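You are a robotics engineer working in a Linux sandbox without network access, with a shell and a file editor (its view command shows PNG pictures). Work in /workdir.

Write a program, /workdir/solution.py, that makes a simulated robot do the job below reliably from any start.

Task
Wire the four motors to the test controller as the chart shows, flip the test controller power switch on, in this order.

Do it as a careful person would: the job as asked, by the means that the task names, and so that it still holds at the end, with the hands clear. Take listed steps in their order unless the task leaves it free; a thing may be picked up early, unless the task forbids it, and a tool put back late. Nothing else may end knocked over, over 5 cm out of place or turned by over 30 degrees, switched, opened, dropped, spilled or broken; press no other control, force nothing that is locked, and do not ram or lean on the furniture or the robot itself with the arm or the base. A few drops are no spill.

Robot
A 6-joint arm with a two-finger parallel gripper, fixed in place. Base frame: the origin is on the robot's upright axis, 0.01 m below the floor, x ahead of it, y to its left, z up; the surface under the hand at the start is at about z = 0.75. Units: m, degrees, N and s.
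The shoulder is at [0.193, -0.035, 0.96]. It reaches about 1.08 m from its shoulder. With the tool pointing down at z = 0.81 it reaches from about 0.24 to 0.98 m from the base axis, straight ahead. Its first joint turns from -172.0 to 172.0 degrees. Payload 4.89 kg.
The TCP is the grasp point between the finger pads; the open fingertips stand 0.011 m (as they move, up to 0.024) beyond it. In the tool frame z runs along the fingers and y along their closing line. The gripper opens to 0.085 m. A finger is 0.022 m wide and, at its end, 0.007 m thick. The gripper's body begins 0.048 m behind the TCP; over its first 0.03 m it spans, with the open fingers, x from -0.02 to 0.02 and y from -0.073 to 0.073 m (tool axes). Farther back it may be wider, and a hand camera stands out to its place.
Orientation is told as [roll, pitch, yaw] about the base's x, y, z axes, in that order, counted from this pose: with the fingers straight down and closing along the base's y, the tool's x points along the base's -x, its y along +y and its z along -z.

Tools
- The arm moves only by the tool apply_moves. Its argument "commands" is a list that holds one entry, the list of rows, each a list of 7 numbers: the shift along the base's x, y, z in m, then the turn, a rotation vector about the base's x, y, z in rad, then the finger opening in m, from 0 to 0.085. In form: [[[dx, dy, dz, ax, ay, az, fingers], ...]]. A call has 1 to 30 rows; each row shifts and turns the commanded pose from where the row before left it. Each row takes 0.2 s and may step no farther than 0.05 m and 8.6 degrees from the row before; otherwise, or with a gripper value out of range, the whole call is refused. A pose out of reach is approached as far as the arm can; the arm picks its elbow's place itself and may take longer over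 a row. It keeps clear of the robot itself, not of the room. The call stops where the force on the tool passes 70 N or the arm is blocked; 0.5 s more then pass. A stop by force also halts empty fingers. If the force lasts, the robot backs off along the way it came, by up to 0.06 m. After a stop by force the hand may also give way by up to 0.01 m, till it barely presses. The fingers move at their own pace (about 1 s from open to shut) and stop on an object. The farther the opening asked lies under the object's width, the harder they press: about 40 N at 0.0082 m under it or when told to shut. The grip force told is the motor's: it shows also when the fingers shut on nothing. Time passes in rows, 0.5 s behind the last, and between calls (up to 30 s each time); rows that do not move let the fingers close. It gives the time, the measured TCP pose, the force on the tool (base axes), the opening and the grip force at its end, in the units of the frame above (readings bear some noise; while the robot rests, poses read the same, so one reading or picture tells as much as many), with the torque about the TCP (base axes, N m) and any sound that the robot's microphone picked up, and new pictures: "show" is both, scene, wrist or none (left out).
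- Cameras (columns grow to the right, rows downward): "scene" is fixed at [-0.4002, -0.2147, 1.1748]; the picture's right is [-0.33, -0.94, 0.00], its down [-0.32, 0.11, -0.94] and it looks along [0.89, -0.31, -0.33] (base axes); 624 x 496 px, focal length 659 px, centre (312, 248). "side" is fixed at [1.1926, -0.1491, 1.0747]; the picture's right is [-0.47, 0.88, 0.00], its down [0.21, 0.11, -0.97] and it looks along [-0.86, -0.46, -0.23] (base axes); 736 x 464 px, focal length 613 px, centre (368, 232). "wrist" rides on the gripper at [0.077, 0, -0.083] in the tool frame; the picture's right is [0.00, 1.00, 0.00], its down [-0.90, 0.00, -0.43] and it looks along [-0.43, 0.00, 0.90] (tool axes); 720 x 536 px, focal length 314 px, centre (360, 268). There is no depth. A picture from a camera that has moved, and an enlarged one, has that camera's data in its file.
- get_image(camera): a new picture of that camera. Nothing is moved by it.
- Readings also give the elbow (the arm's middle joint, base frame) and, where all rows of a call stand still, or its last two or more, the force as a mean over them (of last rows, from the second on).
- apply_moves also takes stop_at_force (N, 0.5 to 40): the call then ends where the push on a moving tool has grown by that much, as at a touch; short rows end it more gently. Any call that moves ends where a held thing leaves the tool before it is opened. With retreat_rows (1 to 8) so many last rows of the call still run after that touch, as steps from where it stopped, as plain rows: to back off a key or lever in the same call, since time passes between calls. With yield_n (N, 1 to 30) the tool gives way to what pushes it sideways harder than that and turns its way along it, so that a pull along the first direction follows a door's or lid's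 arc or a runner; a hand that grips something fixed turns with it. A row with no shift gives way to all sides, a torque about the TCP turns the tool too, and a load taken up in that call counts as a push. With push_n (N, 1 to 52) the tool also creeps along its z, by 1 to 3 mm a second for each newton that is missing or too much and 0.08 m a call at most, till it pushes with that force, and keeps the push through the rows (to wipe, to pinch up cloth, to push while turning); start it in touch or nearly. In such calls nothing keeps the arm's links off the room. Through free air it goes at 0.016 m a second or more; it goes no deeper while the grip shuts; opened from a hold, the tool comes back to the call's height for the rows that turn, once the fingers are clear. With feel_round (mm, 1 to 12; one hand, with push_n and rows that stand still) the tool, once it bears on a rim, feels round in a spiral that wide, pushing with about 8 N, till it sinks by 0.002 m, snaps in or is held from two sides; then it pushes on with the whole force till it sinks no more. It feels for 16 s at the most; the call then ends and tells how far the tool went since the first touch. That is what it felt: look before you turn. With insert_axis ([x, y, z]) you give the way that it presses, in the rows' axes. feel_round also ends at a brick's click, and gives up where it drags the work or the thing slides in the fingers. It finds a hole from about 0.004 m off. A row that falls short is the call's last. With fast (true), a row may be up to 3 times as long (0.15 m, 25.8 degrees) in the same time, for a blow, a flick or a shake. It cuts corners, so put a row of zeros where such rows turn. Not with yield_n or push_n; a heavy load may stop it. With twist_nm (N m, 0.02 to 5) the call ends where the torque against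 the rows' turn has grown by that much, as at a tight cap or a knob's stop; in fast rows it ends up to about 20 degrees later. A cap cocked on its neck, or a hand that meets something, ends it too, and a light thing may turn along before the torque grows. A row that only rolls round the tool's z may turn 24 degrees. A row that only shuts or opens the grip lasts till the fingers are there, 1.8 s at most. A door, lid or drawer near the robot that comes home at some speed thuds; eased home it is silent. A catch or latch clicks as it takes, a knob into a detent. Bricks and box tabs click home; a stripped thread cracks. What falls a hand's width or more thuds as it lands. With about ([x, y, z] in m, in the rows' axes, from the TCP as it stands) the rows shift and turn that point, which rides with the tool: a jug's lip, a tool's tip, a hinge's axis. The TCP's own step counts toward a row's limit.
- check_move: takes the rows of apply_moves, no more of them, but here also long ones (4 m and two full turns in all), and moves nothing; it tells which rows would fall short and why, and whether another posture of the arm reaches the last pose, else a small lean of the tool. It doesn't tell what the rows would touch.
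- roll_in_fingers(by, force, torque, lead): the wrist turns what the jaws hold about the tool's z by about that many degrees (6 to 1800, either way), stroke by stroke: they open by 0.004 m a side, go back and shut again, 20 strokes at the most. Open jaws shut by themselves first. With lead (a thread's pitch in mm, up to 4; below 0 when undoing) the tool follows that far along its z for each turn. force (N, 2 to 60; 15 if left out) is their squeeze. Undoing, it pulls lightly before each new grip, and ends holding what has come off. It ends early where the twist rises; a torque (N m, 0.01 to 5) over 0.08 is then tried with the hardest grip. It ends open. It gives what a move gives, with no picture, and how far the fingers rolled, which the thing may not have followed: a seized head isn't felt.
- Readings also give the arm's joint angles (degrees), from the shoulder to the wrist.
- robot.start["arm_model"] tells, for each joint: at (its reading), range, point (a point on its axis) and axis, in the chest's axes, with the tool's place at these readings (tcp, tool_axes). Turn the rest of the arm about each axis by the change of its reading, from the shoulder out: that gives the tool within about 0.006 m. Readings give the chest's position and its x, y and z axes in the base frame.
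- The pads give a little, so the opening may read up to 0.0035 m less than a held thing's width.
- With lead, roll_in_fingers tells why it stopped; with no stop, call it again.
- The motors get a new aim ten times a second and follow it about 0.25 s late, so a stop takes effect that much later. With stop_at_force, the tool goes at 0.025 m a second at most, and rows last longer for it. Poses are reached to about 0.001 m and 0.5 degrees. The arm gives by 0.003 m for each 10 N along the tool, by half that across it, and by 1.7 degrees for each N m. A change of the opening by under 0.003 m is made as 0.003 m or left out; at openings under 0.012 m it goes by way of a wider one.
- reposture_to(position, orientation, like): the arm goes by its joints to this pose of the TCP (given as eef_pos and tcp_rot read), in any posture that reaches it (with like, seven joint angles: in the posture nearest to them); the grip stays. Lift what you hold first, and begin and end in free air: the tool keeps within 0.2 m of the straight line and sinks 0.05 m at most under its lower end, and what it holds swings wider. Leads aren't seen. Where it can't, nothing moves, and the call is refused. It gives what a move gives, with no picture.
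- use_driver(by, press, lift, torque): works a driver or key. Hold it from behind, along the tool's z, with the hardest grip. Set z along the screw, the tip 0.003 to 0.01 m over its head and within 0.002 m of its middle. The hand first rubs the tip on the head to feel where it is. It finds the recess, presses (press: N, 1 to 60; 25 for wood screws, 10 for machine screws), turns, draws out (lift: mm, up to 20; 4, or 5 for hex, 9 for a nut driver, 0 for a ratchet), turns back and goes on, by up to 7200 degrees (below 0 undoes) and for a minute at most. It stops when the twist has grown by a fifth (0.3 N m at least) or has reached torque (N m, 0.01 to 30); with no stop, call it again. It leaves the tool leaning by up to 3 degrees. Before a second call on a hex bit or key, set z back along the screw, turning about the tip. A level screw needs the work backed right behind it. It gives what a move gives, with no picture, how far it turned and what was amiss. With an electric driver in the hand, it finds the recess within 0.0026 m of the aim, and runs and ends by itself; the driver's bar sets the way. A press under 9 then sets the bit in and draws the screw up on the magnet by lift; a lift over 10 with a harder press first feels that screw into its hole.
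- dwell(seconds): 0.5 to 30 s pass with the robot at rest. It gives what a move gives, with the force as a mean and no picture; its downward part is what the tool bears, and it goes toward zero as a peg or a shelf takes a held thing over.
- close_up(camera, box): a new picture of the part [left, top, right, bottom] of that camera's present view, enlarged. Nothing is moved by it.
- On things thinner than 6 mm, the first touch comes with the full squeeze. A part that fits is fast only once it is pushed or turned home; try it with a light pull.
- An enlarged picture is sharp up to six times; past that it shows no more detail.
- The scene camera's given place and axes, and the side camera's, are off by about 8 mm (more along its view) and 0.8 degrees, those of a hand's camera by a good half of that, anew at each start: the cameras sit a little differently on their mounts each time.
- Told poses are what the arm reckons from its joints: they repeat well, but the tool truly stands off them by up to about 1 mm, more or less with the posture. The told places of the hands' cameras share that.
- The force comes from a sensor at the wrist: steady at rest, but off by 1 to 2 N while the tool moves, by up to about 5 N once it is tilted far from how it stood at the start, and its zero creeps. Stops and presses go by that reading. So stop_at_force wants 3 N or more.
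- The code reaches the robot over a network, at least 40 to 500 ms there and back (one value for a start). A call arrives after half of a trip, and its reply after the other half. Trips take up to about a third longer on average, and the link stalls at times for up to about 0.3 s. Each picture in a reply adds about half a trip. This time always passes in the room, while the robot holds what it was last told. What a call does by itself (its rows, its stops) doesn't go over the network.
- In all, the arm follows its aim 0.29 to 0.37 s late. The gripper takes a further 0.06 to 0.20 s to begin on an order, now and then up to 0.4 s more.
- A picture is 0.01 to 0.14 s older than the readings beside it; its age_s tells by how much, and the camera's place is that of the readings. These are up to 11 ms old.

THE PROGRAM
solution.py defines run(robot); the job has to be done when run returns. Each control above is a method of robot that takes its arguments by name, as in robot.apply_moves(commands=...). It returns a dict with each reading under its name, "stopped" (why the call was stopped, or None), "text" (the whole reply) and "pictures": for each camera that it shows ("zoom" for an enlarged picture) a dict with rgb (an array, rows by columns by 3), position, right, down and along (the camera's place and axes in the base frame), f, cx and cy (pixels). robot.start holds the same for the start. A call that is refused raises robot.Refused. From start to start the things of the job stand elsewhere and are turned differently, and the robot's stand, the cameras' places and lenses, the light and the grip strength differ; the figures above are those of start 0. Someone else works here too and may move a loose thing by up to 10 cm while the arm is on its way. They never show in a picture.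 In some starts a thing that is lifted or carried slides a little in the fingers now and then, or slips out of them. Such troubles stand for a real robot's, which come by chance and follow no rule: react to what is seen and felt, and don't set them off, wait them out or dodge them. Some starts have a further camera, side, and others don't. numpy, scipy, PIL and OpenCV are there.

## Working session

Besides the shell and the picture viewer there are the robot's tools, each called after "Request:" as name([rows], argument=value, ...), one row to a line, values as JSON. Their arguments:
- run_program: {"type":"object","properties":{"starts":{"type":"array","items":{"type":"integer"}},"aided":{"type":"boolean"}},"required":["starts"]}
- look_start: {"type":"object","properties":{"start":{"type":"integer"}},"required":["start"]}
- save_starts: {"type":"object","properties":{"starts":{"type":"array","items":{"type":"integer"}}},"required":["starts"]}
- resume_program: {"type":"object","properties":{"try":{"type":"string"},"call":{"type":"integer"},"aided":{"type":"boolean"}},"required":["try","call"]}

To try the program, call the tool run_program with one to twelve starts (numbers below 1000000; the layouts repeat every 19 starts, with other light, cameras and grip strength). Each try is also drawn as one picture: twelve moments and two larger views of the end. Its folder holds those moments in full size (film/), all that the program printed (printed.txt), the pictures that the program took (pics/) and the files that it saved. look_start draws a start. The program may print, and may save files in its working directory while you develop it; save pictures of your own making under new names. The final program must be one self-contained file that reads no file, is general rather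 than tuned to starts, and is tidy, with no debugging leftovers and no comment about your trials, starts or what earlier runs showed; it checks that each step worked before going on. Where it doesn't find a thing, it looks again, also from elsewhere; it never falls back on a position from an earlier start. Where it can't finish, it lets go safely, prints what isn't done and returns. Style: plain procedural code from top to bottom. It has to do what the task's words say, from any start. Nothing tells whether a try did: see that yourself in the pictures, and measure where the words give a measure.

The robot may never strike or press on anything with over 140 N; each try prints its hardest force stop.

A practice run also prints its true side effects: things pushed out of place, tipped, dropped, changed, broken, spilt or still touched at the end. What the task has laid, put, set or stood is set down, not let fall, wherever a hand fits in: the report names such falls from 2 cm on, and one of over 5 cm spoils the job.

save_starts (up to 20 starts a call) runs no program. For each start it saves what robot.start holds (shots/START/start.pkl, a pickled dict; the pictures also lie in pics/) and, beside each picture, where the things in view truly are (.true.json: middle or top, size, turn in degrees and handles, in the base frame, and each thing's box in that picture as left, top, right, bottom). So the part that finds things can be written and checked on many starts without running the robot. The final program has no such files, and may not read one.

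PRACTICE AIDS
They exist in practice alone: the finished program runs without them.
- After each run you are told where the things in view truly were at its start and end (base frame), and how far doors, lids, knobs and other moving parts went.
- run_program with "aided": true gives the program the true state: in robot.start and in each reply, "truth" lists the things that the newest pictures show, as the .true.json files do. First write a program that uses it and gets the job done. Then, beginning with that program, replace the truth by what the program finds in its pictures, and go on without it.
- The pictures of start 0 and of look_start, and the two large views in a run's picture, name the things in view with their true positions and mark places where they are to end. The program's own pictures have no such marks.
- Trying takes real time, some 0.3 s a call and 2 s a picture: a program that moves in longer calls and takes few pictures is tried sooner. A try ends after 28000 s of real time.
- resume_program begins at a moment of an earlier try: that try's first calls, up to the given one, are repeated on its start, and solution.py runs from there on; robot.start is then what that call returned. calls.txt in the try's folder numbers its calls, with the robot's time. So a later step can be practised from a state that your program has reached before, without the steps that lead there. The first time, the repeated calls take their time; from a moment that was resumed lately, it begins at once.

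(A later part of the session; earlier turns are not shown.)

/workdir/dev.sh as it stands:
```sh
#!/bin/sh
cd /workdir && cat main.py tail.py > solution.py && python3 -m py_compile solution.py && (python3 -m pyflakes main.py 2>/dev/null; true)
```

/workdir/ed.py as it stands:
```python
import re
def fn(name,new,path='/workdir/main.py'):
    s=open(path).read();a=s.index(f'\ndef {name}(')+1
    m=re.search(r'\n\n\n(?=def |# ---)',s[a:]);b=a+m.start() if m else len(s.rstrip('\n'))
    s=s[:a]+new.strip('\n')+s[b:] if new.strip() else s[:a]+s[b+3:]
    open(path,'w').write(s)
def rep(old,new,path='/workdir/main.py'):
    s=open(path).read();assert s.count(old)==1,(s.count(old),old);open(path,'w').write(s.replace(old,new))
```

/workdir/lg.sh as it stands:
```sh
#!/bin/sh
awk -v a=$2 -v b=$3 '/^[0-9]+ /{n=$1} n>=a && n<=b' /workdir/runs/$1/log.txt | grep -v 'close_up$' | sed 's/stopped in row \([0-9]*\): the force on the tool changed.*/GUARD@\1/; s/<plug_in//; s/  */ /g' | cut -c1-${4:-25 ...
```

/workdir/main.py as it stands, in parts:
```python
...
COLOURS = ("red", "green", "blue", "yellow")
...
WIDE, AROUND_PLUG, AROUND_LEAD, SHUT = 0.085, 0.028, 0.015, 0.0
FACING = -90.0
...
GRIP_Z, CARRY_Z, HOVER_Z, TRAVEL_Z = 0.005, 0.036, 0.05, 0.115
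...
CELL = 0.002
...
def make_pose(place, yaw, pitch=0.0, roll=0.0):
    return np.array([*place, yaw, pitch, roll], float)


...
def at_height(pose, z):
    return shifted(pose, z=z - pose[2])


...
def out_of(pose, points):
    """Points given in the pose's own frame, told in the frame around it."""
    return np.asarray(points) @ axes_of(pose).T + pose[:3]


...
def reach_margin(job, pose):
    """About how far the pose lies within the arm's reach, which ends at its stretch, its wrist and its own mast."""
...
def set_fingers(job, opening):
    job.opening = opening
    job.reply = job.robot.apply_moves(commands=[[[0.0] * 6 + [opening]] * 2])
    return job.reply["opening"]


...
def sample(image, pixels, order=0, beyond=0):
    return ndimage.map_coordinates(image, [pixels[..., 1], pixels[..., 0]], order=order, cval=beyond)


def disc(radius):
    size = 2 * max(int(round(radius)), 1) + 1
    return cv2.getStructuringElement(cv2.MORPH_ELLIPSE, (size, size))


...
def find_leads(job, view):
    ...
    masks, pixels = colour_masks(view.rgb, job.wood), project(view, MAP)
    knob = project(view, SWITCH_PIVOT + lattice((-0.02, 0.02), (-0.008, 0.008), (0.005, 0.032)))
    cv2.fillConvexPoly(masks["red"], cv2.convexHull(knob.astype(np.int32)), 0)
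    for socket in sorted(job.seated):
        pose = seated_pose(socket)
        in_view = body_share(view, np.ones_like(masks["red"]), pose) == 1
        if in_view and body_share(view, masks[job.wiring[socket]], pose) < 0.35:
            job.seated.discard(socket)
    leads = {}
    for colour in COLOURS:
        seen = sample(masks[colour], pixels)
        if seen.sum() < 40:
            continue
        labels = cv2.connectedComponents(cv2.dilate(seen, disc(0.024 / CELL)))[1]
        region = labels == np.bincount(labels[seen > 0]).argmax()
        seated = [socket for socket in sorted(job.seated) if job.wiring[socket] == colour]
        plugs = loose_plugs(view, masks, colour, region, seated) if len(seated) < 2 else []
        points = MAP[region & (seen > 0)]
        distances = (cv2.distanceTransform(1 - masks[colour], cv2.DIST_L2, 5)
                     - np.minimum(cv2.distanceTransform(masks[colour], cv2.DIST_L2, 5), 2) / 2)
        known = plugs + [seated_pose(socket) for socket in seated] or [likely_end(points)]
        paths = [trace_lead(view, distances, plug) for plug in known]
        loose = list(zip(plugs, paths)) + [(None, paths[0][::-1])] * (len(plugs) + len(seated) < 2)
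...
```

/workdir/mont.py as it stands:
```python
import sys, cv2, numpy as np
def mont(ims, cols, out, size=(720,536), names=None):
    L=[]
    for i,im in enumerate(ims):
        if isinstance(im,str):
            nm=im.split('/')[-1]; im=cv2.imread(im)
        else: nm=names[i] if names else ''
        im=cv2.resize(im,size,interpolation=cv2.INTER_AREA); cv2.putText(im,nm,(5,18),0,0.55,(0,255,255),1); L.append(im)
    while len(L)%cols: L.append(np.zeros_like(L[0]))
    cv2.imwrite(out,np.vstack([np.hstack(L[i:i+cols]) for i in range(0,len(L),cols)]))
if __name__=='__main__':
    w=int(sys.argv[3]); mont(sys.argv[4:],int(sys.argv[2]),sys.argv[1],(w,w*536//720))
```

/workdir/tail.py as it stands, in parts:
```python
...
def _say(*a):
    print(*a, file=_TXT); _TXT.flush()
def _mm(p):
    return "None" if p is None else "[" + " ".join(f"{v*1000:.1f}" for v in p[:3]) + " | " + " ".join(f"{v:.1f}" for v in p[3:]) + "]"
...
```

```bash
cd /workdir && python3 rl.py 016_start8 30 220; ./lg.sh 016_start8 76 92 | cut -c1-220
```

```text
 == find_leads red [] [-205, 148, 180]u1yu26yu27y [236, 153, 2]u13yu14yu39yu40y; green [] [234, 231, -3] [-208, 254, 178]; blue [] [263, 36, -10] [-171, 100, 186]C; yellow [1] [-203, 0, -84]
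## draw_lead yellow plug [-203.4 -0.2 7.0 | -84.3 0.0 0.0] grasp [-150.0 176.7 1.0 | -150.3 0.0 0.0] goal [-80.0 176.7 5.0 | -150.3 0.0 0.0]
79 t109.6 travel<draw_lead 8 [-150.3 176.8 115.5 | -150.4 -0.3 0.1] F [0.7 0.3 0. ] o 15.2 
80 t111.4 travel<draw_lead 5 [-150.3 176.7 49.9 | -150.3 -0.4 0.1] F [-0.3 -0.4 0.3] o 15.2 
82 t112.9 draw_lead 2 [-148.8 174.7 24.4 | -150.3 0.2 0.0] F [-0.5 0.8 0.2] o 15.2 
83 t114.4 draw_lead 1 [-148.8 174.6 5.7 | -150.3 0.2 0.0] F [-0.2 0.2 0.3] o 15.2 
84 t116.7 draw_lead 8 [-148.8 174.5 0.5 | -150.3 0.1 0.0] F [-0.2 0.1 0.6] o 15.2 GUARD@8
85 t117.7 draw_lead 1 [-148.7 174.5 0.5 | -150.3 0.1 0.1] F [-0.6 0.2 0.4] o 15.2 
86 t119.5 set_fingers<draw_lead 2 [-148.9 174.4 0.6 | -150.3 -0.4 0.1] F [-0.6 0.2 -0.3] o 2.9 
88 t122.6 draw_lead 6 [-121.9 173.2 19.1 | -150.1 -1.0 0.5] F [-2.3 -4. -0.6] o 2.9 GUARD@4
89 t124.1 give_slack<draw_lead 1 [-140.3 176.9 18.2 | -150.5 -0.1 0.2] F [ 0.1 -0.4 -0.8] o 2.9 
## !! draw_lead the lead could not be drawn all the way
90 t125.9 let_go 5 [-139.6 176.2 5.2 | -150.5 -0.2 0.2] F [-0.4 -1.7 0.6] o 2.9 
91 t127.5 set_fingers<let_go 2 [-140.0 176.4 4.7 | -150.5 -0.2 0.2] F [-0.2 0.4 -0.3] o 14.7 
92 t132.7 rise<travel<survey 5 [-140.0 177.0 114.6 | -150.5 -0.2 0.2] F [-0.1 0.4 -1.1] o 14.7 
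```

View /workdir/tmp/m.png

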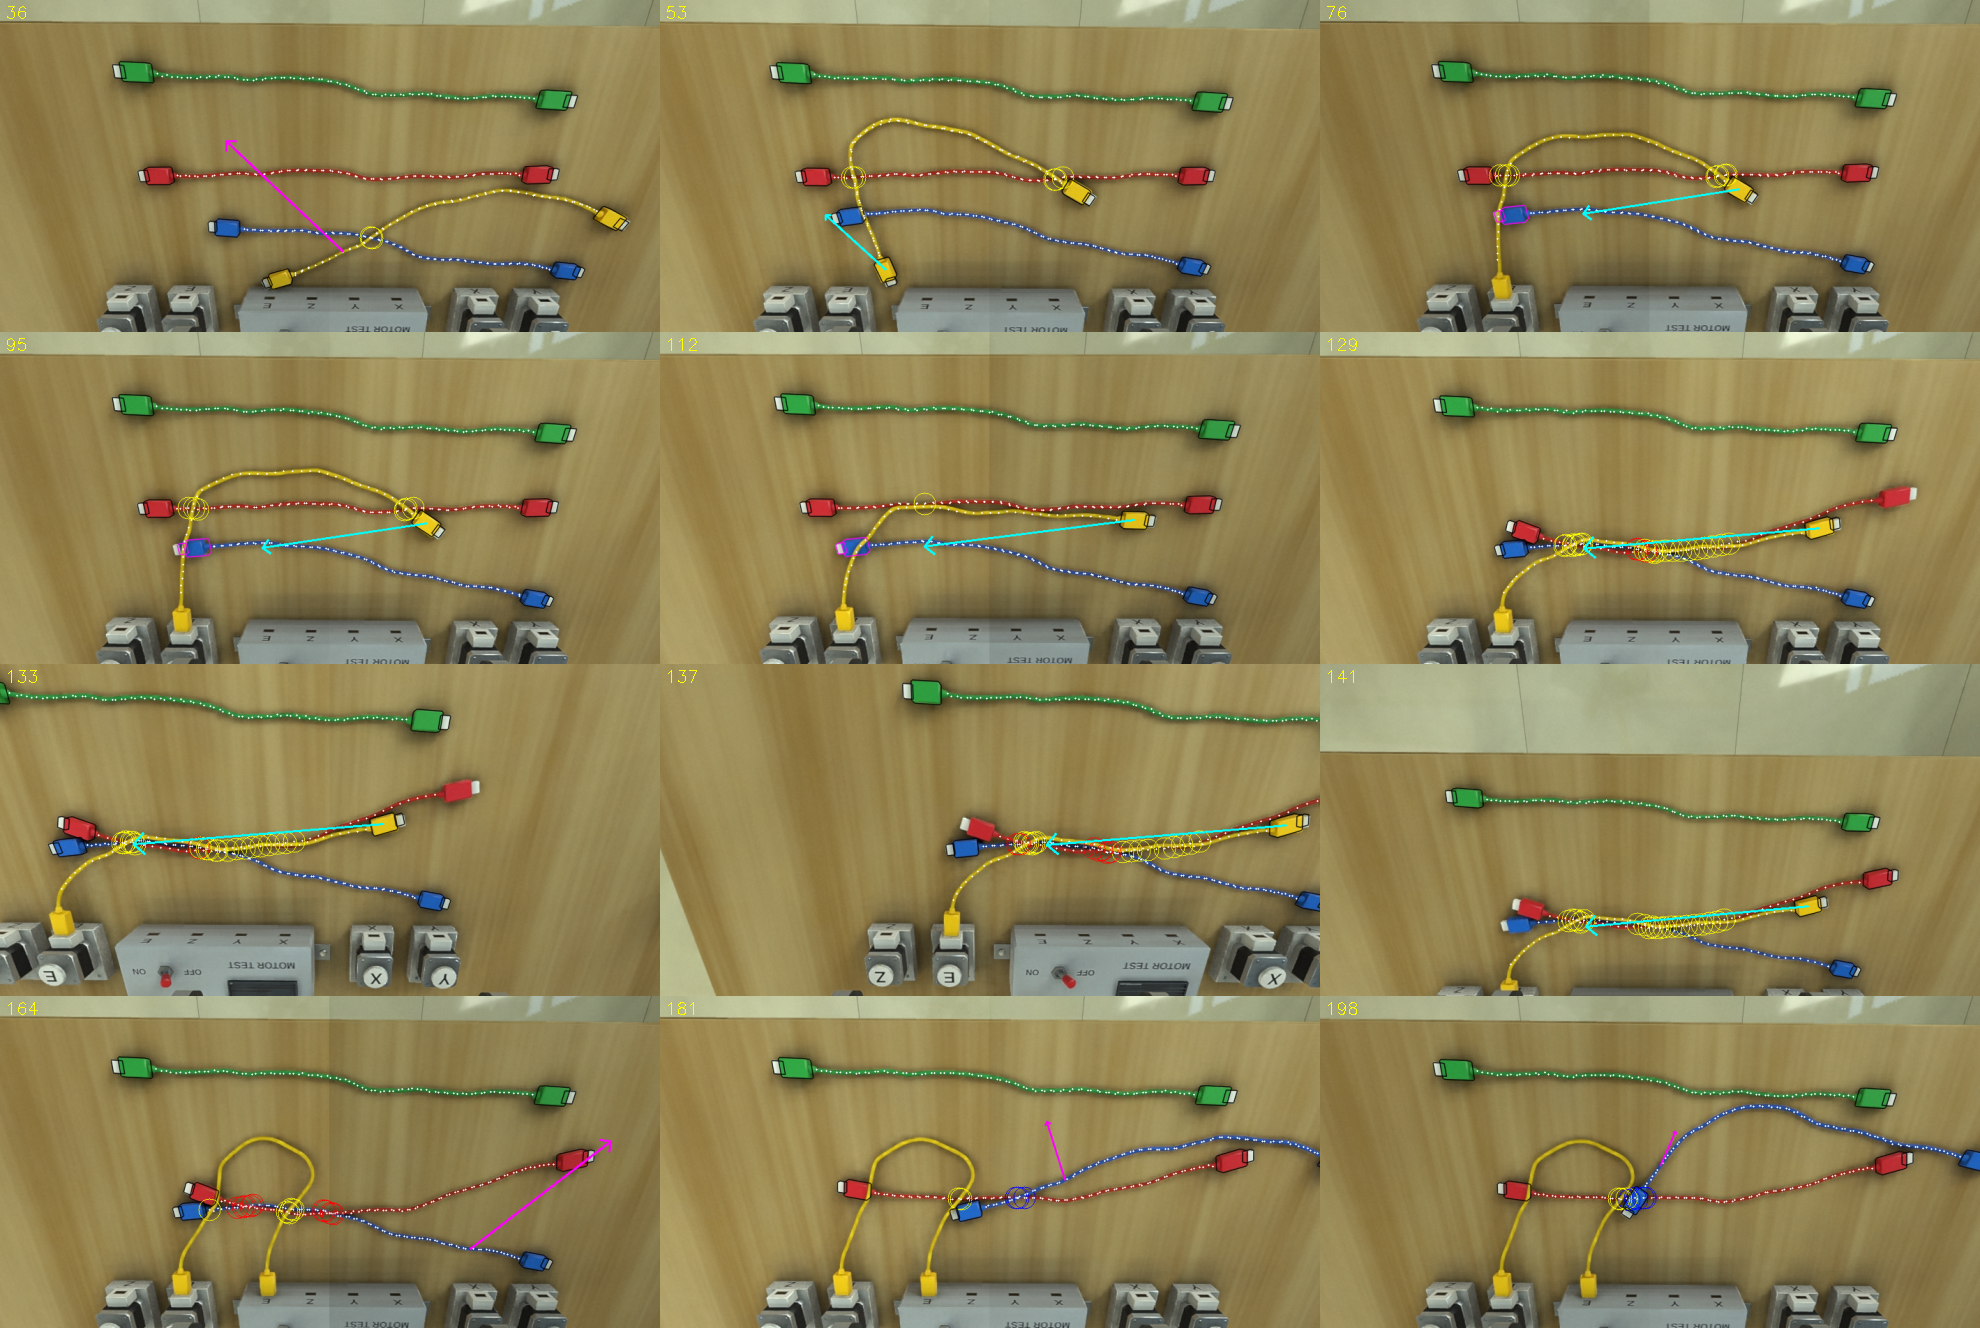

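```bash
cd /workdir && python3 - <<'E'
from ed import *
rep('''    leads = {}
    for colour in COLOURS:
        seen = sample(masks[colour], pixels)
        if seen.sum() < 40:
            continue
        labels = cv2.connectedComponents(cv2.dilate(seen, disc(0.024 / CELL)))[1]
''','''    leads, maps = {}, [sample(masks[colour], pixels) for colour in COLOURS]
    labels = cv2.connectedComponents(cv2.dilate(np.max(maps, axis=0), disc(0.02 / CELL)))[1]
    for colour, seen in zip(COLOURS, maps):
        if seen.sum() < 40:
            continue
''')
E
./dev.sh; python3 t4.py 016 013
```

```text
016_start24 79 MISS yellow [-273.   44.    8.] 1.86
016_start24 79 FALSE yellow [-265.   47.] [1.86]
016_start43 89 MISS yellow [-273.   45.    6.] 1.91
016_start43 89 FALSE yellow [-262.   45.] [1.91]
016_start43 112 MISS yellow [-273.   45.    6.] 2.03
016_start43 112 FALSE yellow [-264.   46.] [2.03]
013_start8 181 YAW red [ 1.39  2.43 14.86]
1394
[[ 1.39  1.8   2.14  2.68  2.79  2.82  2.86]
 [ 0.06  0.16  0.31  1.02  2.17  2.79  7.77]
 [ 0.    0.02  0.06  0.71  3.1   6.48 14.86]]
```

Request:
run_program(starts=[201,202,203,204,205,206,207,208,209,210,211,212], aided=true)

```text
start 201: the program ran to its end; ended at 566 s after 331 calls; force stops 0; side effects: none; picture: runs/017_start201/film.png
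truly, at the start (base frame, m): red lead middle [0.488, -0.668, 0.743]; red plug middle [0.713, -0.65, 0.748], turned -85.0 degrees; red plug middle [0.263, -0.681, 0.748], turned 92.0 degrees; green lead middle [0.463, -0.543, 0.744]; green plug middle [0.687, -0.549, 0.748], turned -86.0 degrees; green plug middle [0.238, -0.527, 0.748], turned 87.0 degrees; blue lead middle [0.235, -0.687, 0.743]; blue plug middle [0.458, -0.716, 0.748], turned -97.0 degrees; blue plug middle [0.012, -0.656, 0.748], turned 82.0 degrees; yellow lead middle [0.402, -0.575, 0.743]; yellow plug middle [0.61, -0.507, 0.748], turned -59.0 degrees; yellow plug middle [0.181, -0.606, 0.748], turned 101.0 degrees; test controller power switch middle [0.339, -0.793, 0.823], turned to -22.0 degrees (shut -22.0, open 22.0)
truly, at the end (base frame, m): red lead middle [0.503, -0.619, 0.755]; red plug middle [0.577, -0.729, 0.775], turned -175.0 degrees; red plug middle [0.468, -0.738, 0.775], turned -175.0 degrees; green lead middle [0.526, -0.627, 0.758]; green plug middle [0.657, -0.722, 0.775], turned -175.0 degrees; green plug middle [0.415, -0.742, 0.775], turned -176.0 degrees; blue lead middle [0.226, -0.653, 0.755]; blue plug middle [0.36, -0.747, 0.775], turned -175.0 degrees; blue plug middle [0.118, -0.767, 0.775], turned -175.0 degrees; yellow lead middle [0.234, -0.639, 0.756]; yellow plug middle [0.307, -0.751, 0.775], turned -175.0 degrees; yellow plug middle [0.198, -0.761, 0.775], turned -175.0 degrees; test controller power switch middle [0.324, -0.795, 0.823], turned to 22.0 degrees (shut -22.0, open 22.0)
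truly, parts that move: test controller power switch turns from -22 (shut) to 22 (open) degrees: -22 at the start, -22 to 22 on the way, 22 at the end
All four motors are wired and the controller is on.

start 202: the program ran to its end; ended at 398 s after 277 calls; force stops 0; side effects: none; picture: runs/017_start202/film.png
truly, at the start (base frame, m): red lead middle [0.484, -0.62, 0.749]; red plug middle [0.708, -0.598, 0.753], turned -82.0 degrees; red plug middle [0.259, -0.633, 0.753], turned 94.0 degrees; green lead middle [0.468, -0.432, 0.749]; green plug middle [0.693, -0.415, 0.753], turned -86.0 degrees; green plug middle [0.244, -0.449, 0.753], turned 94.0 degrees; blue lead middle [0.334, -0.6, 0.749]; blue plug middle [0.559, -0.599, 0.753], turned -89.0 degrees; blue plug middle [0.108, -0.597, 0.753], turned 89.0 degrees; yellow lead middle [0.344, -0.48, 0.749]; yellow plug middle [0.568, -0.461, 0.753], turned -85.0 degrees; yellow plug middle [0.119, -0.499, 0.753], turned 95.0 degrees; test controller power switch middle [0.376, -0.709, 0.828], turned to -22.0 degrees (shut -22.0, open 22.0)
truly, at the end (base frame, m): red lead middle [0.541, -0.54, 0.76]; red plug middle [0.616, -0.651, 0.78], turned -177.0 degrees; red plug middle [0.507, -0.657, 0.78], turned -176.0 degrees; green lead middle [0.567, -0.548, 0.764]; green plug middle [0.696, -0.647, 0.78], turned -177.0 degrees; green plug middle [0.453, -0.66, 0.78], turned -177.0 degrees; blue lead middle [0.27, -0.565, 0.761]; blue plug middle [0.399, -0.663, 0.78], turned -177.0 degrees; blue plug middle [0.156, -0.677, 0.78], turned -177.0 degrees; yellow lead middle [0.279, -0.553, 0.762]; yellow plug middle [0.345, -0.666, 0.78], turned -177.0 degrees; yellow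 plug middle [0.236, -0.672, 0.78], turned -177.0 degrees; test controller power switch middle [0.361, -0.71, 0.828], turned to 22.0 degrees (shut -22.0, open 22.0)
truly, parts that move: test controller power switch turns from -22 (shut) to 22 (open) degrees: -22 at the start, -22 to 22 on the way, 22 at the end
All four motors are wired and the controller is on.

start 203: the program ran to its end; ended at 423 s after 277 calls; force stops 0; side effects: none; picture: runs/017_start203/film.png
truly, at the start (base frame, m): red lead middle [0.233, -0.541, 0.742]; red plug middle [0.452, -0.516, 0.745], turned -69.0 degrees; red plug middle [0.009, -0.521, 0.745], turned 85.0 degrees; green lead middle [0.356, -0.531, 0.741]; green plug middle [0.563, -0.618, 0.745], turned -108.0 degrees; green plug middle [0.147, -0.446, 0.745], turned 67.0 degrees; blue lead middle [0.244, -0.617, 0.741]; blue plug middle [0.469, -0.641, 0.745], turned -96.0 degrees; blue plug middle [0.02, -0.593, 0.745], turned 84.0 degrees; yellow lead middle [0.442, -0.587, 0.741]; yellow plug middle [0.652, -0.659, 0.745], turned -102.0 degrees; yellow plug middle [0.234, -0.509, 0.745], turned 80.0 degrees; test controller power switch middle [0.233, -0.743, 0.82], turned to -22.0 degrees (shut -22.0, open 22.0)
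truly, at the end (base frame, m): red lead middle [0.414, -0.608, 0.752]; red plug middle [0.479, -0.728, 0.772], turned 173.0 degrees; red plug middle [0.371, -0.715, 0.772], turned 174.0 degrees; green lead middle [0.449, -0.618, 0.755]; green plug middle [0.559, -0.737, 0.772], turned 173.0 degrees; green plug middle [0.317, -0.708, 0.772], turned 173.0 degrees; blue lead middle [0.155, -0.583, 0.755]; blue plug middle [0.264, -0.702, 0.772], turned 173.0 degrees; blue plug middle [0.022, -0.673, 0.772], turned 173.0 degrees; yellow lead middle [0.143, -0.578, 0.753]; yellow plug middle [0.21, -0.695, 0.772], turned 174.0 degrees; yellow plug middle [0.102, -0.682, 0.772], turned 173.0 degrees; test controller power switch middle [0.218, -0.741, 0.82], turned to 22.0 degrees (shut -22.0, open 22.0)
truly, parts that move: test controller power switch turns from -22 (shut) to 22 (open) degrees: -22 at the start, -22 to 22 on the way, 22 at the end
All four motors are wired and the controller is on.

start 204: the program ran to its end; ended at 393 s after 277 calls; force stops 0; side effects: none; picture: runs/017_start204/film.png
truly, at the start (base frame, m): red lead middle [0.53, -0.48, 0.743]; red plug middle [0.753, -0.497, 0.748], turned -92.0 degrees; red plug middle [0.306, -0.461, 0.748], turned 90.0 degrees; green lead middle [0.403, -0.42, 0.743]; green plug middle [0.628, -0.412, 0.748], turned -87.0 degrees; green plug middle [0.178, -0.432, 0.748], turned 94.0 degrees; blue lead middle [0.361, -0.477, 0.744]; blue plug middle [0.586, -0.474, 0.748], turned -88.0 degrees; blue plug middle [0.135, -0.476, 0.748], turned 90.0 degrees; yellow lead middle [0.466, -0.453, 0.747]; yellow plug middle [0.69, -0.468, 0.748], turned -95.0 degrees; yellow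 plug middle [0.245, -0.47, 0.752], turned 104.0 degrees; test controller power switch middle [0.431, -0.626, 0.822], turned to -22.0 degrees (shut -22.0, open 22.0)
truly, at the end (base frame, m): red lead middle [0.652, -0.478, 0.755]; red plug middle [0.67, -0.562, 0.775], turned -176.0 degrees; red plug middle [0.561, -0.571, 0.775], turned -175.0 degrees; green lead middle [0.616, -0.461, 0.756]; green plug middle [0.749, -0.555, 0.775], turned -175.0 degrees; green plug middle [0.507, -0.575, 0.775], turned -176.0 degrees; blue lead middle [0.326, -0.484, 0.757]; blue plug middle [0.453, -0.579, 0.775], turned -175.0 degrees; blue plug middle [0.211, -0.598, 0.775], turned -175.0 degrees; yellow lead middle [0.364, -0.474, 0.755]; yellow plug middle [0.399, -0.583, 0.775], turned -176.0 degrees; yellow plug middle [0.291, -0.592, 0.774], turned -177.0 degrees; test controller power switch middle [0.416, -0.627, 0.822], turned to 22.0 degrees (shut -22.0, open 22.0)
truly, parts that move: test controller power switch turns from -22 (shut) to 22 (open) degrees: -22 at the start, -22 to 22 on the way, 22 at the end
All four motors are wired and the controller is on.

start 205: the program ran to its end; ended at 503 s after 261 calls; force stops 0; side effects: none; picture: runs/017_start205/film.png
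truly, at the start (base frame, m): red lead middle [0.42, -0.619, 0.742]; red plug middle [0.645, -0.621, 0.747], turned -90.0 degrees; red plug middle [0.194, -0.616, 0.747], turned 89.0 degrees; green lead middle [0.206, -0.539, 0.742]; green plug middle [0.426, -0.487, 0.747], turned -77.0 degrees; green plug middle [-0.013, -0.59, 0.747], turned 103.0 degrees; blue lead middle [0.307, -0.669, 0.742]; blue plug middle [0.521, -0.683, 0.747], turned -74.0 degrees; blue plug middle [0.094, -0.664, 0.747], turned 112.0 degrees; yellow lead middle [0.367, -0.664, 0.743]; yellow plug middle [0.59, -0.635, 0.747], turned -81.0 degrees; yellow plug middle [0.145, -0.701, 0.747], turned 96.0 degrees; test controller power switch middle [0.271, -0.788, 0.822], turned to -22.0 degrees (shut -22.0, open 22.0)
truly, at the end (base frame, m): red lead middle [0.45, -0.621, 0.754]; red plug middle [0.512, -0.737, 0.774], turned -178.0 degrees; red plug middle [0.403, -0.74, 0.774], turned -178.0 degrees; green lead middle [0.466, -0.632, 0.758]; green plug middle [0.592, -0.734, 0.774], turned -178.0 degrees; green plug middle [0.349, -0.741, 0.774], turned -178.0 degrees; blue lead middle [0.179, -0.642, 0.755]; blue plug middle [0.295, -0.743, 0.774], turned -178.0 degrees; blue plug middle [0.052, -0.75, 0.774], turned -178.0 degrees; yellow lead middle [0.197, -0.637, 0.755]; yellow plug middle [0.242, -0.744, 0.774], turned -178.0 degrees; yellow plug middle [0.132, -0.747, 0.774], turned -178.0 degrees; test controller power switch middle [0.256, -0.788, 0.822], turned to 22.0 degrees (shut -22.0, open 22.0)
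truly, parts that move: test controller power switch turns from -22 (shut) to 22 (open) degrees: -22 at the start, -22 to 22 on the way, 22 at the end
All four motors are wired and the controller is on.

start 206: the program ran to its end; ended at 518 s after 350 calls; force stops 0; side effects: none; picture: runs/017_start206/film.png
truly, at the start (base frame, m): red lead middle [0.45, -0.594, 0.751]; red plug middle [0.673, -0.578, 0.755], turned -90.0 degrees; red plug middle [0.231, -0.642, 0.755], turned 102.0 degrees; green lead middle [0.242, -0.465, 0.75]; green plug middle [0.464, -0.502, 0.755], turned -100.0 degrees; green plug middle [0.02, -0.426, 0.755], turned 80.0 degrees; blue lead middle [0.322, -0.612, 0.75]; blue plug middle [0.544, -0.632, 0.755], turned -92.0 degrees; blue plug middle [0.103, -0.57, 0.755], turned 84.0 degrees; yellow lead middle [0.338, -0.442, 0.751]; yellow plug middle [0.563, -0.435, 0.755], turned -88.0 degrees; yellow plug middle [0.113, -0.46, 0.755], turned 101.0 degrees; test controller power switch middle [0.248, -0.693, 0.83], turned to -22.0 degrees (shut -22.0, open 22.0)
truly, at the end (base frame, m): red lead middle [0.439, -0.542, 0.76]; red plug middle [0.492, -0.656, 0.782], turned 178.0 degrees; red plug middle [0.383, -0.652, 0.782], turned 179.0 degrees; green lead middle [0.452, -0.549, 0.765]; green plug middle [0.572, -0.659, 0.782], turned 178.0 degrees; green plug middle [0.329, -0.651, 0.782], turned 178.0 degrees; blue lead middle [0.154, -0.54, 0.763]; blue plug middle [0.275, -0.649, 0.782], turned 178.0 degrees; blue plug middle [0.032, -0.641, 0.782], turned 178.0 degrees; yellow lead middle [0.17, -0.529, 0.764]; yellow plug middle [0.221, -0.647, 0.782], turned 178.0 degrees; yellow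 plug middle [0.112, -0.644, 0.782], turned 178.0 degrees; test controller power switch middle [0.233, -0.692, 0.83], turned to 22.0 degrees (shut -22.0, open 22.0)
truly, parts that move: test controller power switch turns from -22 (shut) to 22 (open) degrees: -22 at the start, -22 to 22 on the way, 22 at the end
All four motors are wired and the controller is on.

start 207: the program ran to its end; ended at 424 s after 294 calls; force stops 0; side effects: none; picture: runs/017_start207/film.png
truly, at the start (base frame, m): red lead middle [0.458, -0.683, 0.746]; red plug middle [0.683, -0.691, 0.75], turned -92.0 degrees; red plug middle [0.232, -0.674, 0.75], turned 88.0 degrees; green lead middle [0.3, -0.494, 0.746]; green plug middle [0.523, -0.492, 0.75], turned -100.0 degrees; green plug middle [0.075, -0.494, 0.75], turned 90.0 degrees; blue lead middle [0.329, -0.606, 0.746]; blue plug middle [0.554, -0.62, 0.75], turned -94.0 degrees; blue plug middle [0.104, -0.591, 0.75], turned 86.0 degrees; yellow lead middle [0.36, -0.499, 0.747]; yellow plug middle [0.583, -0.532, 0.75], turned -98.0 degrees; yellow plug middle [0.139, -0.462, 0.75], turned 81.0 degrees; test controller power switch middle [0.274, -0.762, 0.825], turned to -22.0 degrees (shut -22.0, open 22.0)
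truly, at the end (base frame, m): red lead middle [0.445, -0.597, 0.757]; red plug middle [0.515, -0.708, 0.777], turned -178.0 degrees; red plug middle [0.406, -0.712, 0.777], turned -177.0 degrees; green lead middle [0.469, -0.604, 0.761]; green plug middle [0.595, -0.706, 0.777], turned -178.0 degrees; green plug middle [0.353, -0.714, 0.777], turned -178.0 degrees; blue lead middle [0.171, -0.615, 0.758]; blue plug middle [0.298, -0.716, 0.777], turned -177.0 degrees; blue plug middle [0.056, -0.725, 0.777], turned -178.0 degrees; yellow lead middle [0.178, -0.603, 0.759]; yellow plug middle [0.245, -0.718, 0.777], turned -178.0 degrees; yellow plug middle [0.136, -0.722, 0.777], turned -178.0 degrees; test controller power switch middle [0.26, -0.762, 0.825], turned to 22.0 degrees (shut -22.0, open 22.0)
truly, parts that move: test controller power switch turns from -22 (shut) to 22 (open) degrees: -22 at the start, -22 to 22 on the way, 22 at the end
All four motors are wired and the controller is on.

start 208: the program ran to its end; ended at 623 s after 329 calls; force stops 0; side effects: none; picture: runs/017_start208/film.png
truly, at the start (base frame, m): red lead middle [0.396, -0.637, 0.737]; red plug middle [0.62, -0.619, 0.741], turned -87.0 degrees; red plug middle [0.175, -0.678, 0.741], turned 105.0 degrees; green lead middle [0.154, -0.541, 0.737]; green plug middle [0.375, -0.567, 0.741], turned -111.0 degrees; green plug middle [-0.069, -0.567, 0.741], turned 100.0 degrees; blue lead middle [0.328, -0.598, 0.737]; blue plug middle [0.544, -0.65, 0.741], turned -115.0 degrees; blue plug middle [0.114, -0.628, 0.741], turned 119.0 degrees; yellow lead middle [0.354, -0.488, 0.737]; yellow plug middle [0.579, -0.478, 0.741], turned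 -87.0 degrees; yellow plug middle [0.129, -0.499, 0.741], turned 93.0 degrees; test controller power switch middle [0.193, -0.726, 0.816], turned to -22.0 degrees (shut -22.0, open 22.0)
truly, at the end (base frame, m): red lead middle [0.393, -0.576, 0.748]; red plug middle [0.439, -0.695, 0.768], turned 176.0 degrees; red plug middle [0.33, -0.689, 0.768], turned 177.0 degrees; green lead middle [0.401, -0.586, 0.752]; green plug middle [0.518, -0.699, 0.768], turned 177.0 degrees; green plug middle [0.276, -0.686, 0.768], turned 177.0 degrees; blue lead middle [0.11, -0.573, 0.749]; blue plug middle [0.222, -0.683, 0.768], turned 177.0 degrees; blue plug middle [-0.021, -0.67, 0.768], turned 177.0 degrees; yellow lead middle [0.112, -0.559, 0.75]; yellow plug middle [0.168, -0.68, 0.768], turned 177.0 degrees; yellow plug middle [0.059, -0.674, 0.768], turned 177.0 degrees; test controller power switch middle [0.179, -0.725, 0.816], turned to 22.0 degrees (shut -22.0, open 22.0)
truly, parts that move: test controller power switch turns from -22 (shut) to 22 (open) degrees: -22 at the start, -22 to 22 on the way, 22 at the end
All four motors are wired and the controller is on.

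start 209: the program ran to its end; ended at 429 s after 294 calls; force stops 0; side effects: none; picture: runs/017_start209/film.png
truly, at the start (base frame, m): red lead middle [0.364, -0.605, 0.746]; red plug middle [0.586, -0.631, 0.75], turned -97.0 degrees; red plug middle [0.143, -0.566, 0.75], turned 86.0 degrees; green lead middle [0.499, -0.447, 0.747]; green plug middle [0.722, -0.421, 0.75], turned -84.0 degrees; green plug middle [0.277, -0.485, 0.75], turned 102.0 degrees; blue lead middle [0.479, -0.564, 0.747]; blue plug middle [0.701, -0.525, 0.75], turned -80.0 degrees; blue plug middle [0.265, -0.63, 0.751], turned 116.0 degrees; yellow lead middle [0.353, -0.458, 0.746]; yellow plug middle [0.573, -0.465, 0.75], turned -78.0 degrees; yellow plug middle [0.131, -0.442, 0.75], turned 92.0 degrees; test controller power switch middle [0.387, -0.722, 0.825], turned to -22.0 degrees (shut -22.0, open 22.0)
truly, at the end (base frame, m): red lead middle [0.597, -0.56, 0.757]; red plug middle [0.626, -0.66, 0.777], turned -176.0 degrees; red plug middle [0.517, -0.668, 0.777], turned -176.0 degrees; green lead middle [0.575, -0.558, 0.76]; green plug middle [0.706, -0.654, 0.777], turned -175.0 degrees; green plug middle [0.463, -0.672, 0.777], turned -176.0 degrees; blue lead middle [0.281, -0.581, 0.758]; blue plug middle [0.41, -0.676, 0.777], turned -176.0 degrees; blue plug middle [0.167, -0.694, 0.777], turned -176.0 degrees; yellow lead middle [0.284, -0.567, 0.759]; yellow plug middle [0.356, -0.68, 0.777], turned -175.0 degrees; yellow plug middle [0.247, -0.688, 0.777], turned -176.0 degrees; test controller power switch middle [0.373, -0.723, 0.825], turned to 22.0 degrees (shut -22.0, open 22.0)
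truly, parts that move: test controller power switch turns from -22 (shut) to 22 (open) degrees: -22 at the start, -22 to 22 on the way, 22 at the end
All four motors are wired and the controller is on.

start 210: the program ran to its end; ended at 577 s after 327 calls; force stops 0; side effects: none; picture: runs/017_start210/film.png
truly, at the start (base frame, m): red lead middle [0.4, -0.442, 0.751]; red plug middle [0.62, -0.391, 0.756], turned -75.0 degrees; red plug middle [0.179, -0.484, 0.756], turned 102.0 degrees; green lead middle [0.404, -0.337, 0.751]; green plug middle [0.621, -0.276, 0.756], turned -74.0 degrees; green plug middle [0.187, -0.397, 0.756], turned 106.0 degrees; blue lead middle [0.561, -0.487, 0.751]; blue plug middle [0.785, -0.465, 0.756], turned -86.0 degrees; blue plug middle [0.337, -0.484, 0.756], turned 88.0 degrees; yellow lead middle [0.61, -0.42, 0.752]; yellow plug middle [0.812, -0.318, 0.756], turned -65.0 degrees; yellow plug middle [0.416, -0.533, 0.756], turned 125.0 degrees; test controller power switch middle [0.464, -0.597, 0.831], turned to -22.0 degrees (shut -22.0, open 22.0)
truly, at the end (base frame, m): red lead middle [0.671, -0.429, 0.762]; red plug middle [0.7, -0.524, 0.783], turned -173.0 degrees; red plug middle [0.592, -0.537, 0.783], turned -173.0 degrees; green lead middle [0.645, -0.424, 0.765]; green plug middle [0.78, -0.514, 0.783], turned -173.0 degrees; green plug middle [0.538, -0.544, 0.783], turned -173.0 degrees; blue lead middle [0.35, -0.461, 0.766]; blue plug middle [0.485, -0.55, 0.783], turned -173.0 degrees; blue plug middle [0.244, -0.58, 0.783], turned -173.0 degrees; yellow lead middle [0.393, -0.449, 0.763]; yellow plug middle [0.431, -0.557, 0.783], turned -173.0 degrees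; yellow plug middle [0.323, -0.57, 0.783], turned -173.0 degrees; test controller power switch middle [0.45, -0.599, 0.831], turned to 22.0 degrees (shut -22.0, open 22.0)
truly, parts that move: test controller power switch turns from -22 (shut) to 22 (open) degrees: -22 at the start, -22 to 22 on the way, 22 at the end
All four motors are wired and the controller is on.

start 211: the program ran to its end; ended at 467 s after 311 calls; force stops 0; side effects: none; picture: runs/017_start211/film.png
truly, at the start (base frame, m): red lead middle [0.445, -0.696, 0.737]; red plug middle [0.66, -0.761, 0.741], turned -107.0 degrees; red plug middle [0.248, -0.593, 0.741], turned 48.0 degrees; green lead middle [0.287, -0.554, 0.736]; green plug middle [0.51, -0.587, 0.741], turned -102.0 degrees; green plug middle [0.063, -0.53, 0.741], turned 84.0 degrees; blue lead middle [0.365, -0.661, 0.736]; blue plug middle [0.587, -0.695, 0.741], turned -99.0 degrees; blue plug middle [0.141, -0.649, 0.741], turned 85.0 degrees; yellow lead middle [0.38, -0.542, 0.736]; yellow plug middle [0.601, -0.587, 0.741], turned -101.0 degrees; yellow plug middle [0.159, -0.497, 0.741], turned 78.0 degrees; test controller power switch middle [0.269, -0.804, 0.815], turned to -22.0 degrees (shut -22.0, open 22.0)
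truly, at the end (base frame, m): red lead middle [0.46, -0.655, 0.748]; red plug middle [0.515, -0.776, 0.767], turned 176.0 degrees; red plug middle [0.406, -0.769, 0.768], turned 176.0 degrees; green lead middle [0.479, -0.668, 0.752]; green plug middle [0.595, -0.781, 0.768], turned 176.0 degrees; green plug middle [0.352, -0.765, 0.768], turned 176.0 degrees; blue lead middle [0.182, -0.649, 0.748]; blue plug middle [0.298, -0.762, 0.768], turned 176.0 degrees; blue plug middle [0.056, -0.745, 0.767], turned 176.0 degrees; yellow lead middle [0.19, -0.636, 0.749]; yellow plug middle [0.244, -0.758, 0.768], turned 176.0 degrees; yellow plug middle [0.135, -0.751, 0.767], turned 176.0 degrees; test controller power switch middle [0.255, -0.803, 0.815], turned to 22.0 degrees (shut -22.0, open 22.0)
truly, parts that move: test controller power switch turns from -22 (shut) to 22 (open) degrees: -22 at the start, -22 to 22 on the way, 22 at the end
All four motors are wired and the controller is on.

start 212: the program ran to its end; ended at 472 s after 328 calls; force stops 0; side effects: none; picture: runs/017_start212/film.png
truly, at the start (base frame, m): red lead middle [0.203, -0.695, 0.751]; red plug middle [0.428, -0.688, 0.755], turned -89.0 degrees; red plug middle [-0.022, -0.703, 0.755], turned 92.0 degrees; green lead middle [0.273, -0.465, 0.751]; green plug middle [0.499, -0.465, 0.755], turned -90.0 degrees; green plug middle [0.048, -0.466, 0.755], turned 90.0 degrees; blue lead middle [0.306, -0.663, 0.751]; blue plug middle [0.531, -0.681, 0.755], turned -96.0 degrees; blue plug middle [0.081, -0.645, 0.755], turned 85.0 degrees; yellow lead middle [0.38, -0.513, 0.751]; yellow plug middle [0.606, -0.505, 0.755], turned -88.0 degrees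; yellow plug middle [0.155, -0.521, 0.755], turned 92.0 degrees; test controller power switch middle [0.244, -0.766, 0.83], turned to -22.0 degrees (shut -22.0, open 22.0)
truly, at the end (base frame, m): red lead middle [0.43, -0.608, 0.762]; red plug middle [0.488, -0.727, 0.782], turned 178.0 degrees; red plug middle [0.379, -0.725, 0.782], turned 179.0 degrees; green lead middle [0.448, -0.62, 0.766]; green plug middle [0.568, -0.729, 0.782], turned 179.0 degrees; green plug middle [0.325, -0.724, 0.782], turned 179.0 degrees; blue lead middle [0.15, -0.615, 0.763]; blue plug middle [0.271, -0.722, 0.782], turned 179.0 degrees; blue plug middle [0.028, -0.717, 0.782], turned 179.0 degrees; yellow lead middle [0.157, -0.602, 0.764]; yellow plug middle [0.217, -0.721, 0.782], turned 179.0 degrees; yellow plug middle [0.108, -0.719, 0.782], turned 179.0 degrees; test controller power switch middle [0.23, -0.766, 0.83], turned to 22.0 degrees (shut -22.0, open 22.0)
truly, parts that move: test controller power switch turns from -22 (shut) to 22 (open) degrees: -22 at the start, -22 to 22 on the way, 22 at the end
All four motors are wired and the controller is on.
```

```bash
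cd /workdir && python3 sm.py 017 | cut -c1-200; cp main.py main_v017.py; cat > fault.py <<'E'

# ======== practice only: let go of things at awkward moments, to try the recovery code ========
_move, _count = move, {}
_rng = np.random.default_rng(0)
def _drop(job):
    _say("## FAULT drop", _mm(job.aim))
    set_fingers(job, 0.03); set_fingers(job, SHUT)
def move(job, poses, *a, **k):
    who = _sys._getframe(1).f_code.co_name
    if who == "insert" and k.get("guard") == 8.0: who = "offer"
    if who == "carry" and abs(job.aim[5]) > 3: who = "other"
    _count[who] = n = _count.get(who, 0) + 1
    s = int(job.robot.start["eef_pos"][0] * 1e4) % 3
    if who == "carry" and n in (1 + s, 9 + s):
        _move(job, [poses[0], (poses[-2] + poses[-1]) / 2], *a, **k); _drop(job); return False
    if who == "carry" and n == 6 + s:
        _move(job, poses, *a, **k)
        for roll in (55, -55):
            p = make_pose([job.aim[0], 0.13, 0.03], FACING, 0, roll)
            if reach_margin(job, p) > 0.03:
                _move(job, [at_height(p, 0.05), p], step=0.01, guard=6.0); _say("## FAULT side")
                set_fingers(job, 0.03); _move(job, [out_of_pose(p), make_pose([*p[:2], TRAVEL_Z], FACING)]); set_fingers(job, SHUT)
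                return False
        return True
    if who == "offer" and n in (2 + s, 7 + s):
        _move(job, poses, *a, **k); _drop(job); return False
    return _move(job, poses, *a, **k)
def out_of_pose(p): return make_pose(out_of(p, [0, 0, 0.04]) + [0, 0, 0.02], *p[3:])
_run2 = run
def run(robot):
    robot.start["pictures"].pop("side", None)
    _run2(robot)
E
cat main.py tail.py fault.py > solution.py; python3 -m py_compile solution.py; cat sm.py
```

```text
017_start201 R6* R5 (down@76) R5* draw-b@104 B0* draw-b@144 draw-b@161 B3* G7* G4* Y1* Y2* | gaps [-0.2, -0.1, -0.5, -0.7, -0.5, -0.5, -0.1, -0.5] maxF 21.3
017_start202 R6* R5* B0* draw-b@107 B3* Y1* Y2* G7* G4* | gaps [-0.6, -0.2, -0.2, -0.3, -0.6, -0.1, -0.6, -0.6] maxF 19.5
017_start203 B0* B3* R6* R5* Y1* draw-y@153 Y2* G7* G4* | gaps [-0.4, -0.2, -0.1, -0.3, -0.3, -0.3, -0.2, -0.1] maxF 21.8
017_start204 Y1* Y2* B0* B3* R6* draw-r@153 R5* G7* G4* | gaps [-0.1, 0.2, -0.2, -0.5, -0.3, -0.2, -0.5, -0.5] maxF 20.7
017_start205 Y1* Y2* B0* B3* R6* R5* G7* G4* | gaps [-0.4, -0.2, -0.1, -0.4, -0.2, -0.2, -0.2, -0.0] maxF 22.2
017_start206 draw-r@39 R6* R5* draw-b@104 B0 (down@135) B0* draw-b@163 B3* Y1* Y2* draw-g@249 G7* G4* | gaps [0.1, -0.0, -0.3, -0.4, -0.5, -0.3, -0.1, -0.3] maxF 32.9
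017_start207 R6* R5 (down@73) R5* B0* draw-b@124 B3* Y1* Y2* G7* G4* | gaps [-0.8, -0.4, -0.4, -0.6, -0.2, -0.3, -0.2, -0.1] maxF 20.3
017_start208 B0* B3* draw-r@85 R6* draw-r@125 R5* draw-g@165 G7* draw-g@205 G4* Y1* Y2* | gaps [0.1, 0.2, 0.1, -0.1, -0.4, -0.3, -0.1, -0.4] maxF 21.1
017_start209 B0* B3* R6* draw-r@107 R5* G7* G4* Y1* draw-y@216 Y2* | gaps [-0.2, 0.2, -0.2, -0.6, -0.4, -0.3, -0.2, -0.6] maxF 21.3
017_start210 Y1 (down@49) Y1* Y2* draw-b@100 draw-b@117 B0* B3* R6* draw-r@203 R5* G7* G4* | gaps [-0.6, -0.2, -0.4, -0.5, -0.1, -0.3, -0.1, -0.4] maxF 18.4
017_start211 draw-r@38 R6* R5* B0* draw-b@124 draw-b@141 B3* G7* G4* Y1* Y2* | gaps [-0.4, 0.0, -0.2, -0.0, -0.3, -0.3, -0.2, 0.1] maxF 22.7
017_start212 R6 (down@50) draw-r@55 R6* draw-r@95 R5* B0* draw-b@158 B3* Y1* Y2* G7* G4* | gaps [-0.3, 0.2, -0.1, -0.5, -0.3, -0.2, -0.1, -0.4] maxF 19.7
import sys,glob,re
for d in sorted(sum([glob.glob(f'runs/{a}*') for a in sys.argv[1:]],[]),key=lambda d:(d.split('_')[0],int(d.split('start')[1]))):
    T=open(d+'/log.txt').read().split('\n');o=[];n=0
    for l in T:
        if re.match(r'\d+ ',l): n=int(l.split()[0])
        if l.startswith('## plug_in'): o.append(f"{l.split()[2][0].upper()}{l.split()[-1]}")
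        elif l.startswith('## draw_lead'): o.append(f"draw-{l.split()[2][0]}@{n}")
        elif l.startswith('## !!'): o.append(f"<{n}:{' '.join(l.split()[3:])}>")
        elif l.startswith('##'): o.append(f"{l[3:]}@{n}")
        elif 'snap' in l: o[-1]+='*'
        elif 'let_go' in l and 'set_fingers' in l: o.append(f'(down@{n})')
        if re.search(r'thud|crack|SHORT|blocked|70 N|passe',l) and not l.startswith('#'): o.append(f"[{n}:{l.split(' o ')[-1][5:60].strip()}]")
    F=[max(abs(float(x)) for x in m.split()) for m in re.findall(r' F \[(.*?)\]','\n'.join(T))]
    print(d[5:],' '.join(o),'| gaps',re.findall(r'seat_gap \(\d, (?:np.float64\()?([-\d.]+|None)','\n'.join(T)).__repr__().replace("'",""),'maxF',max(F))
```

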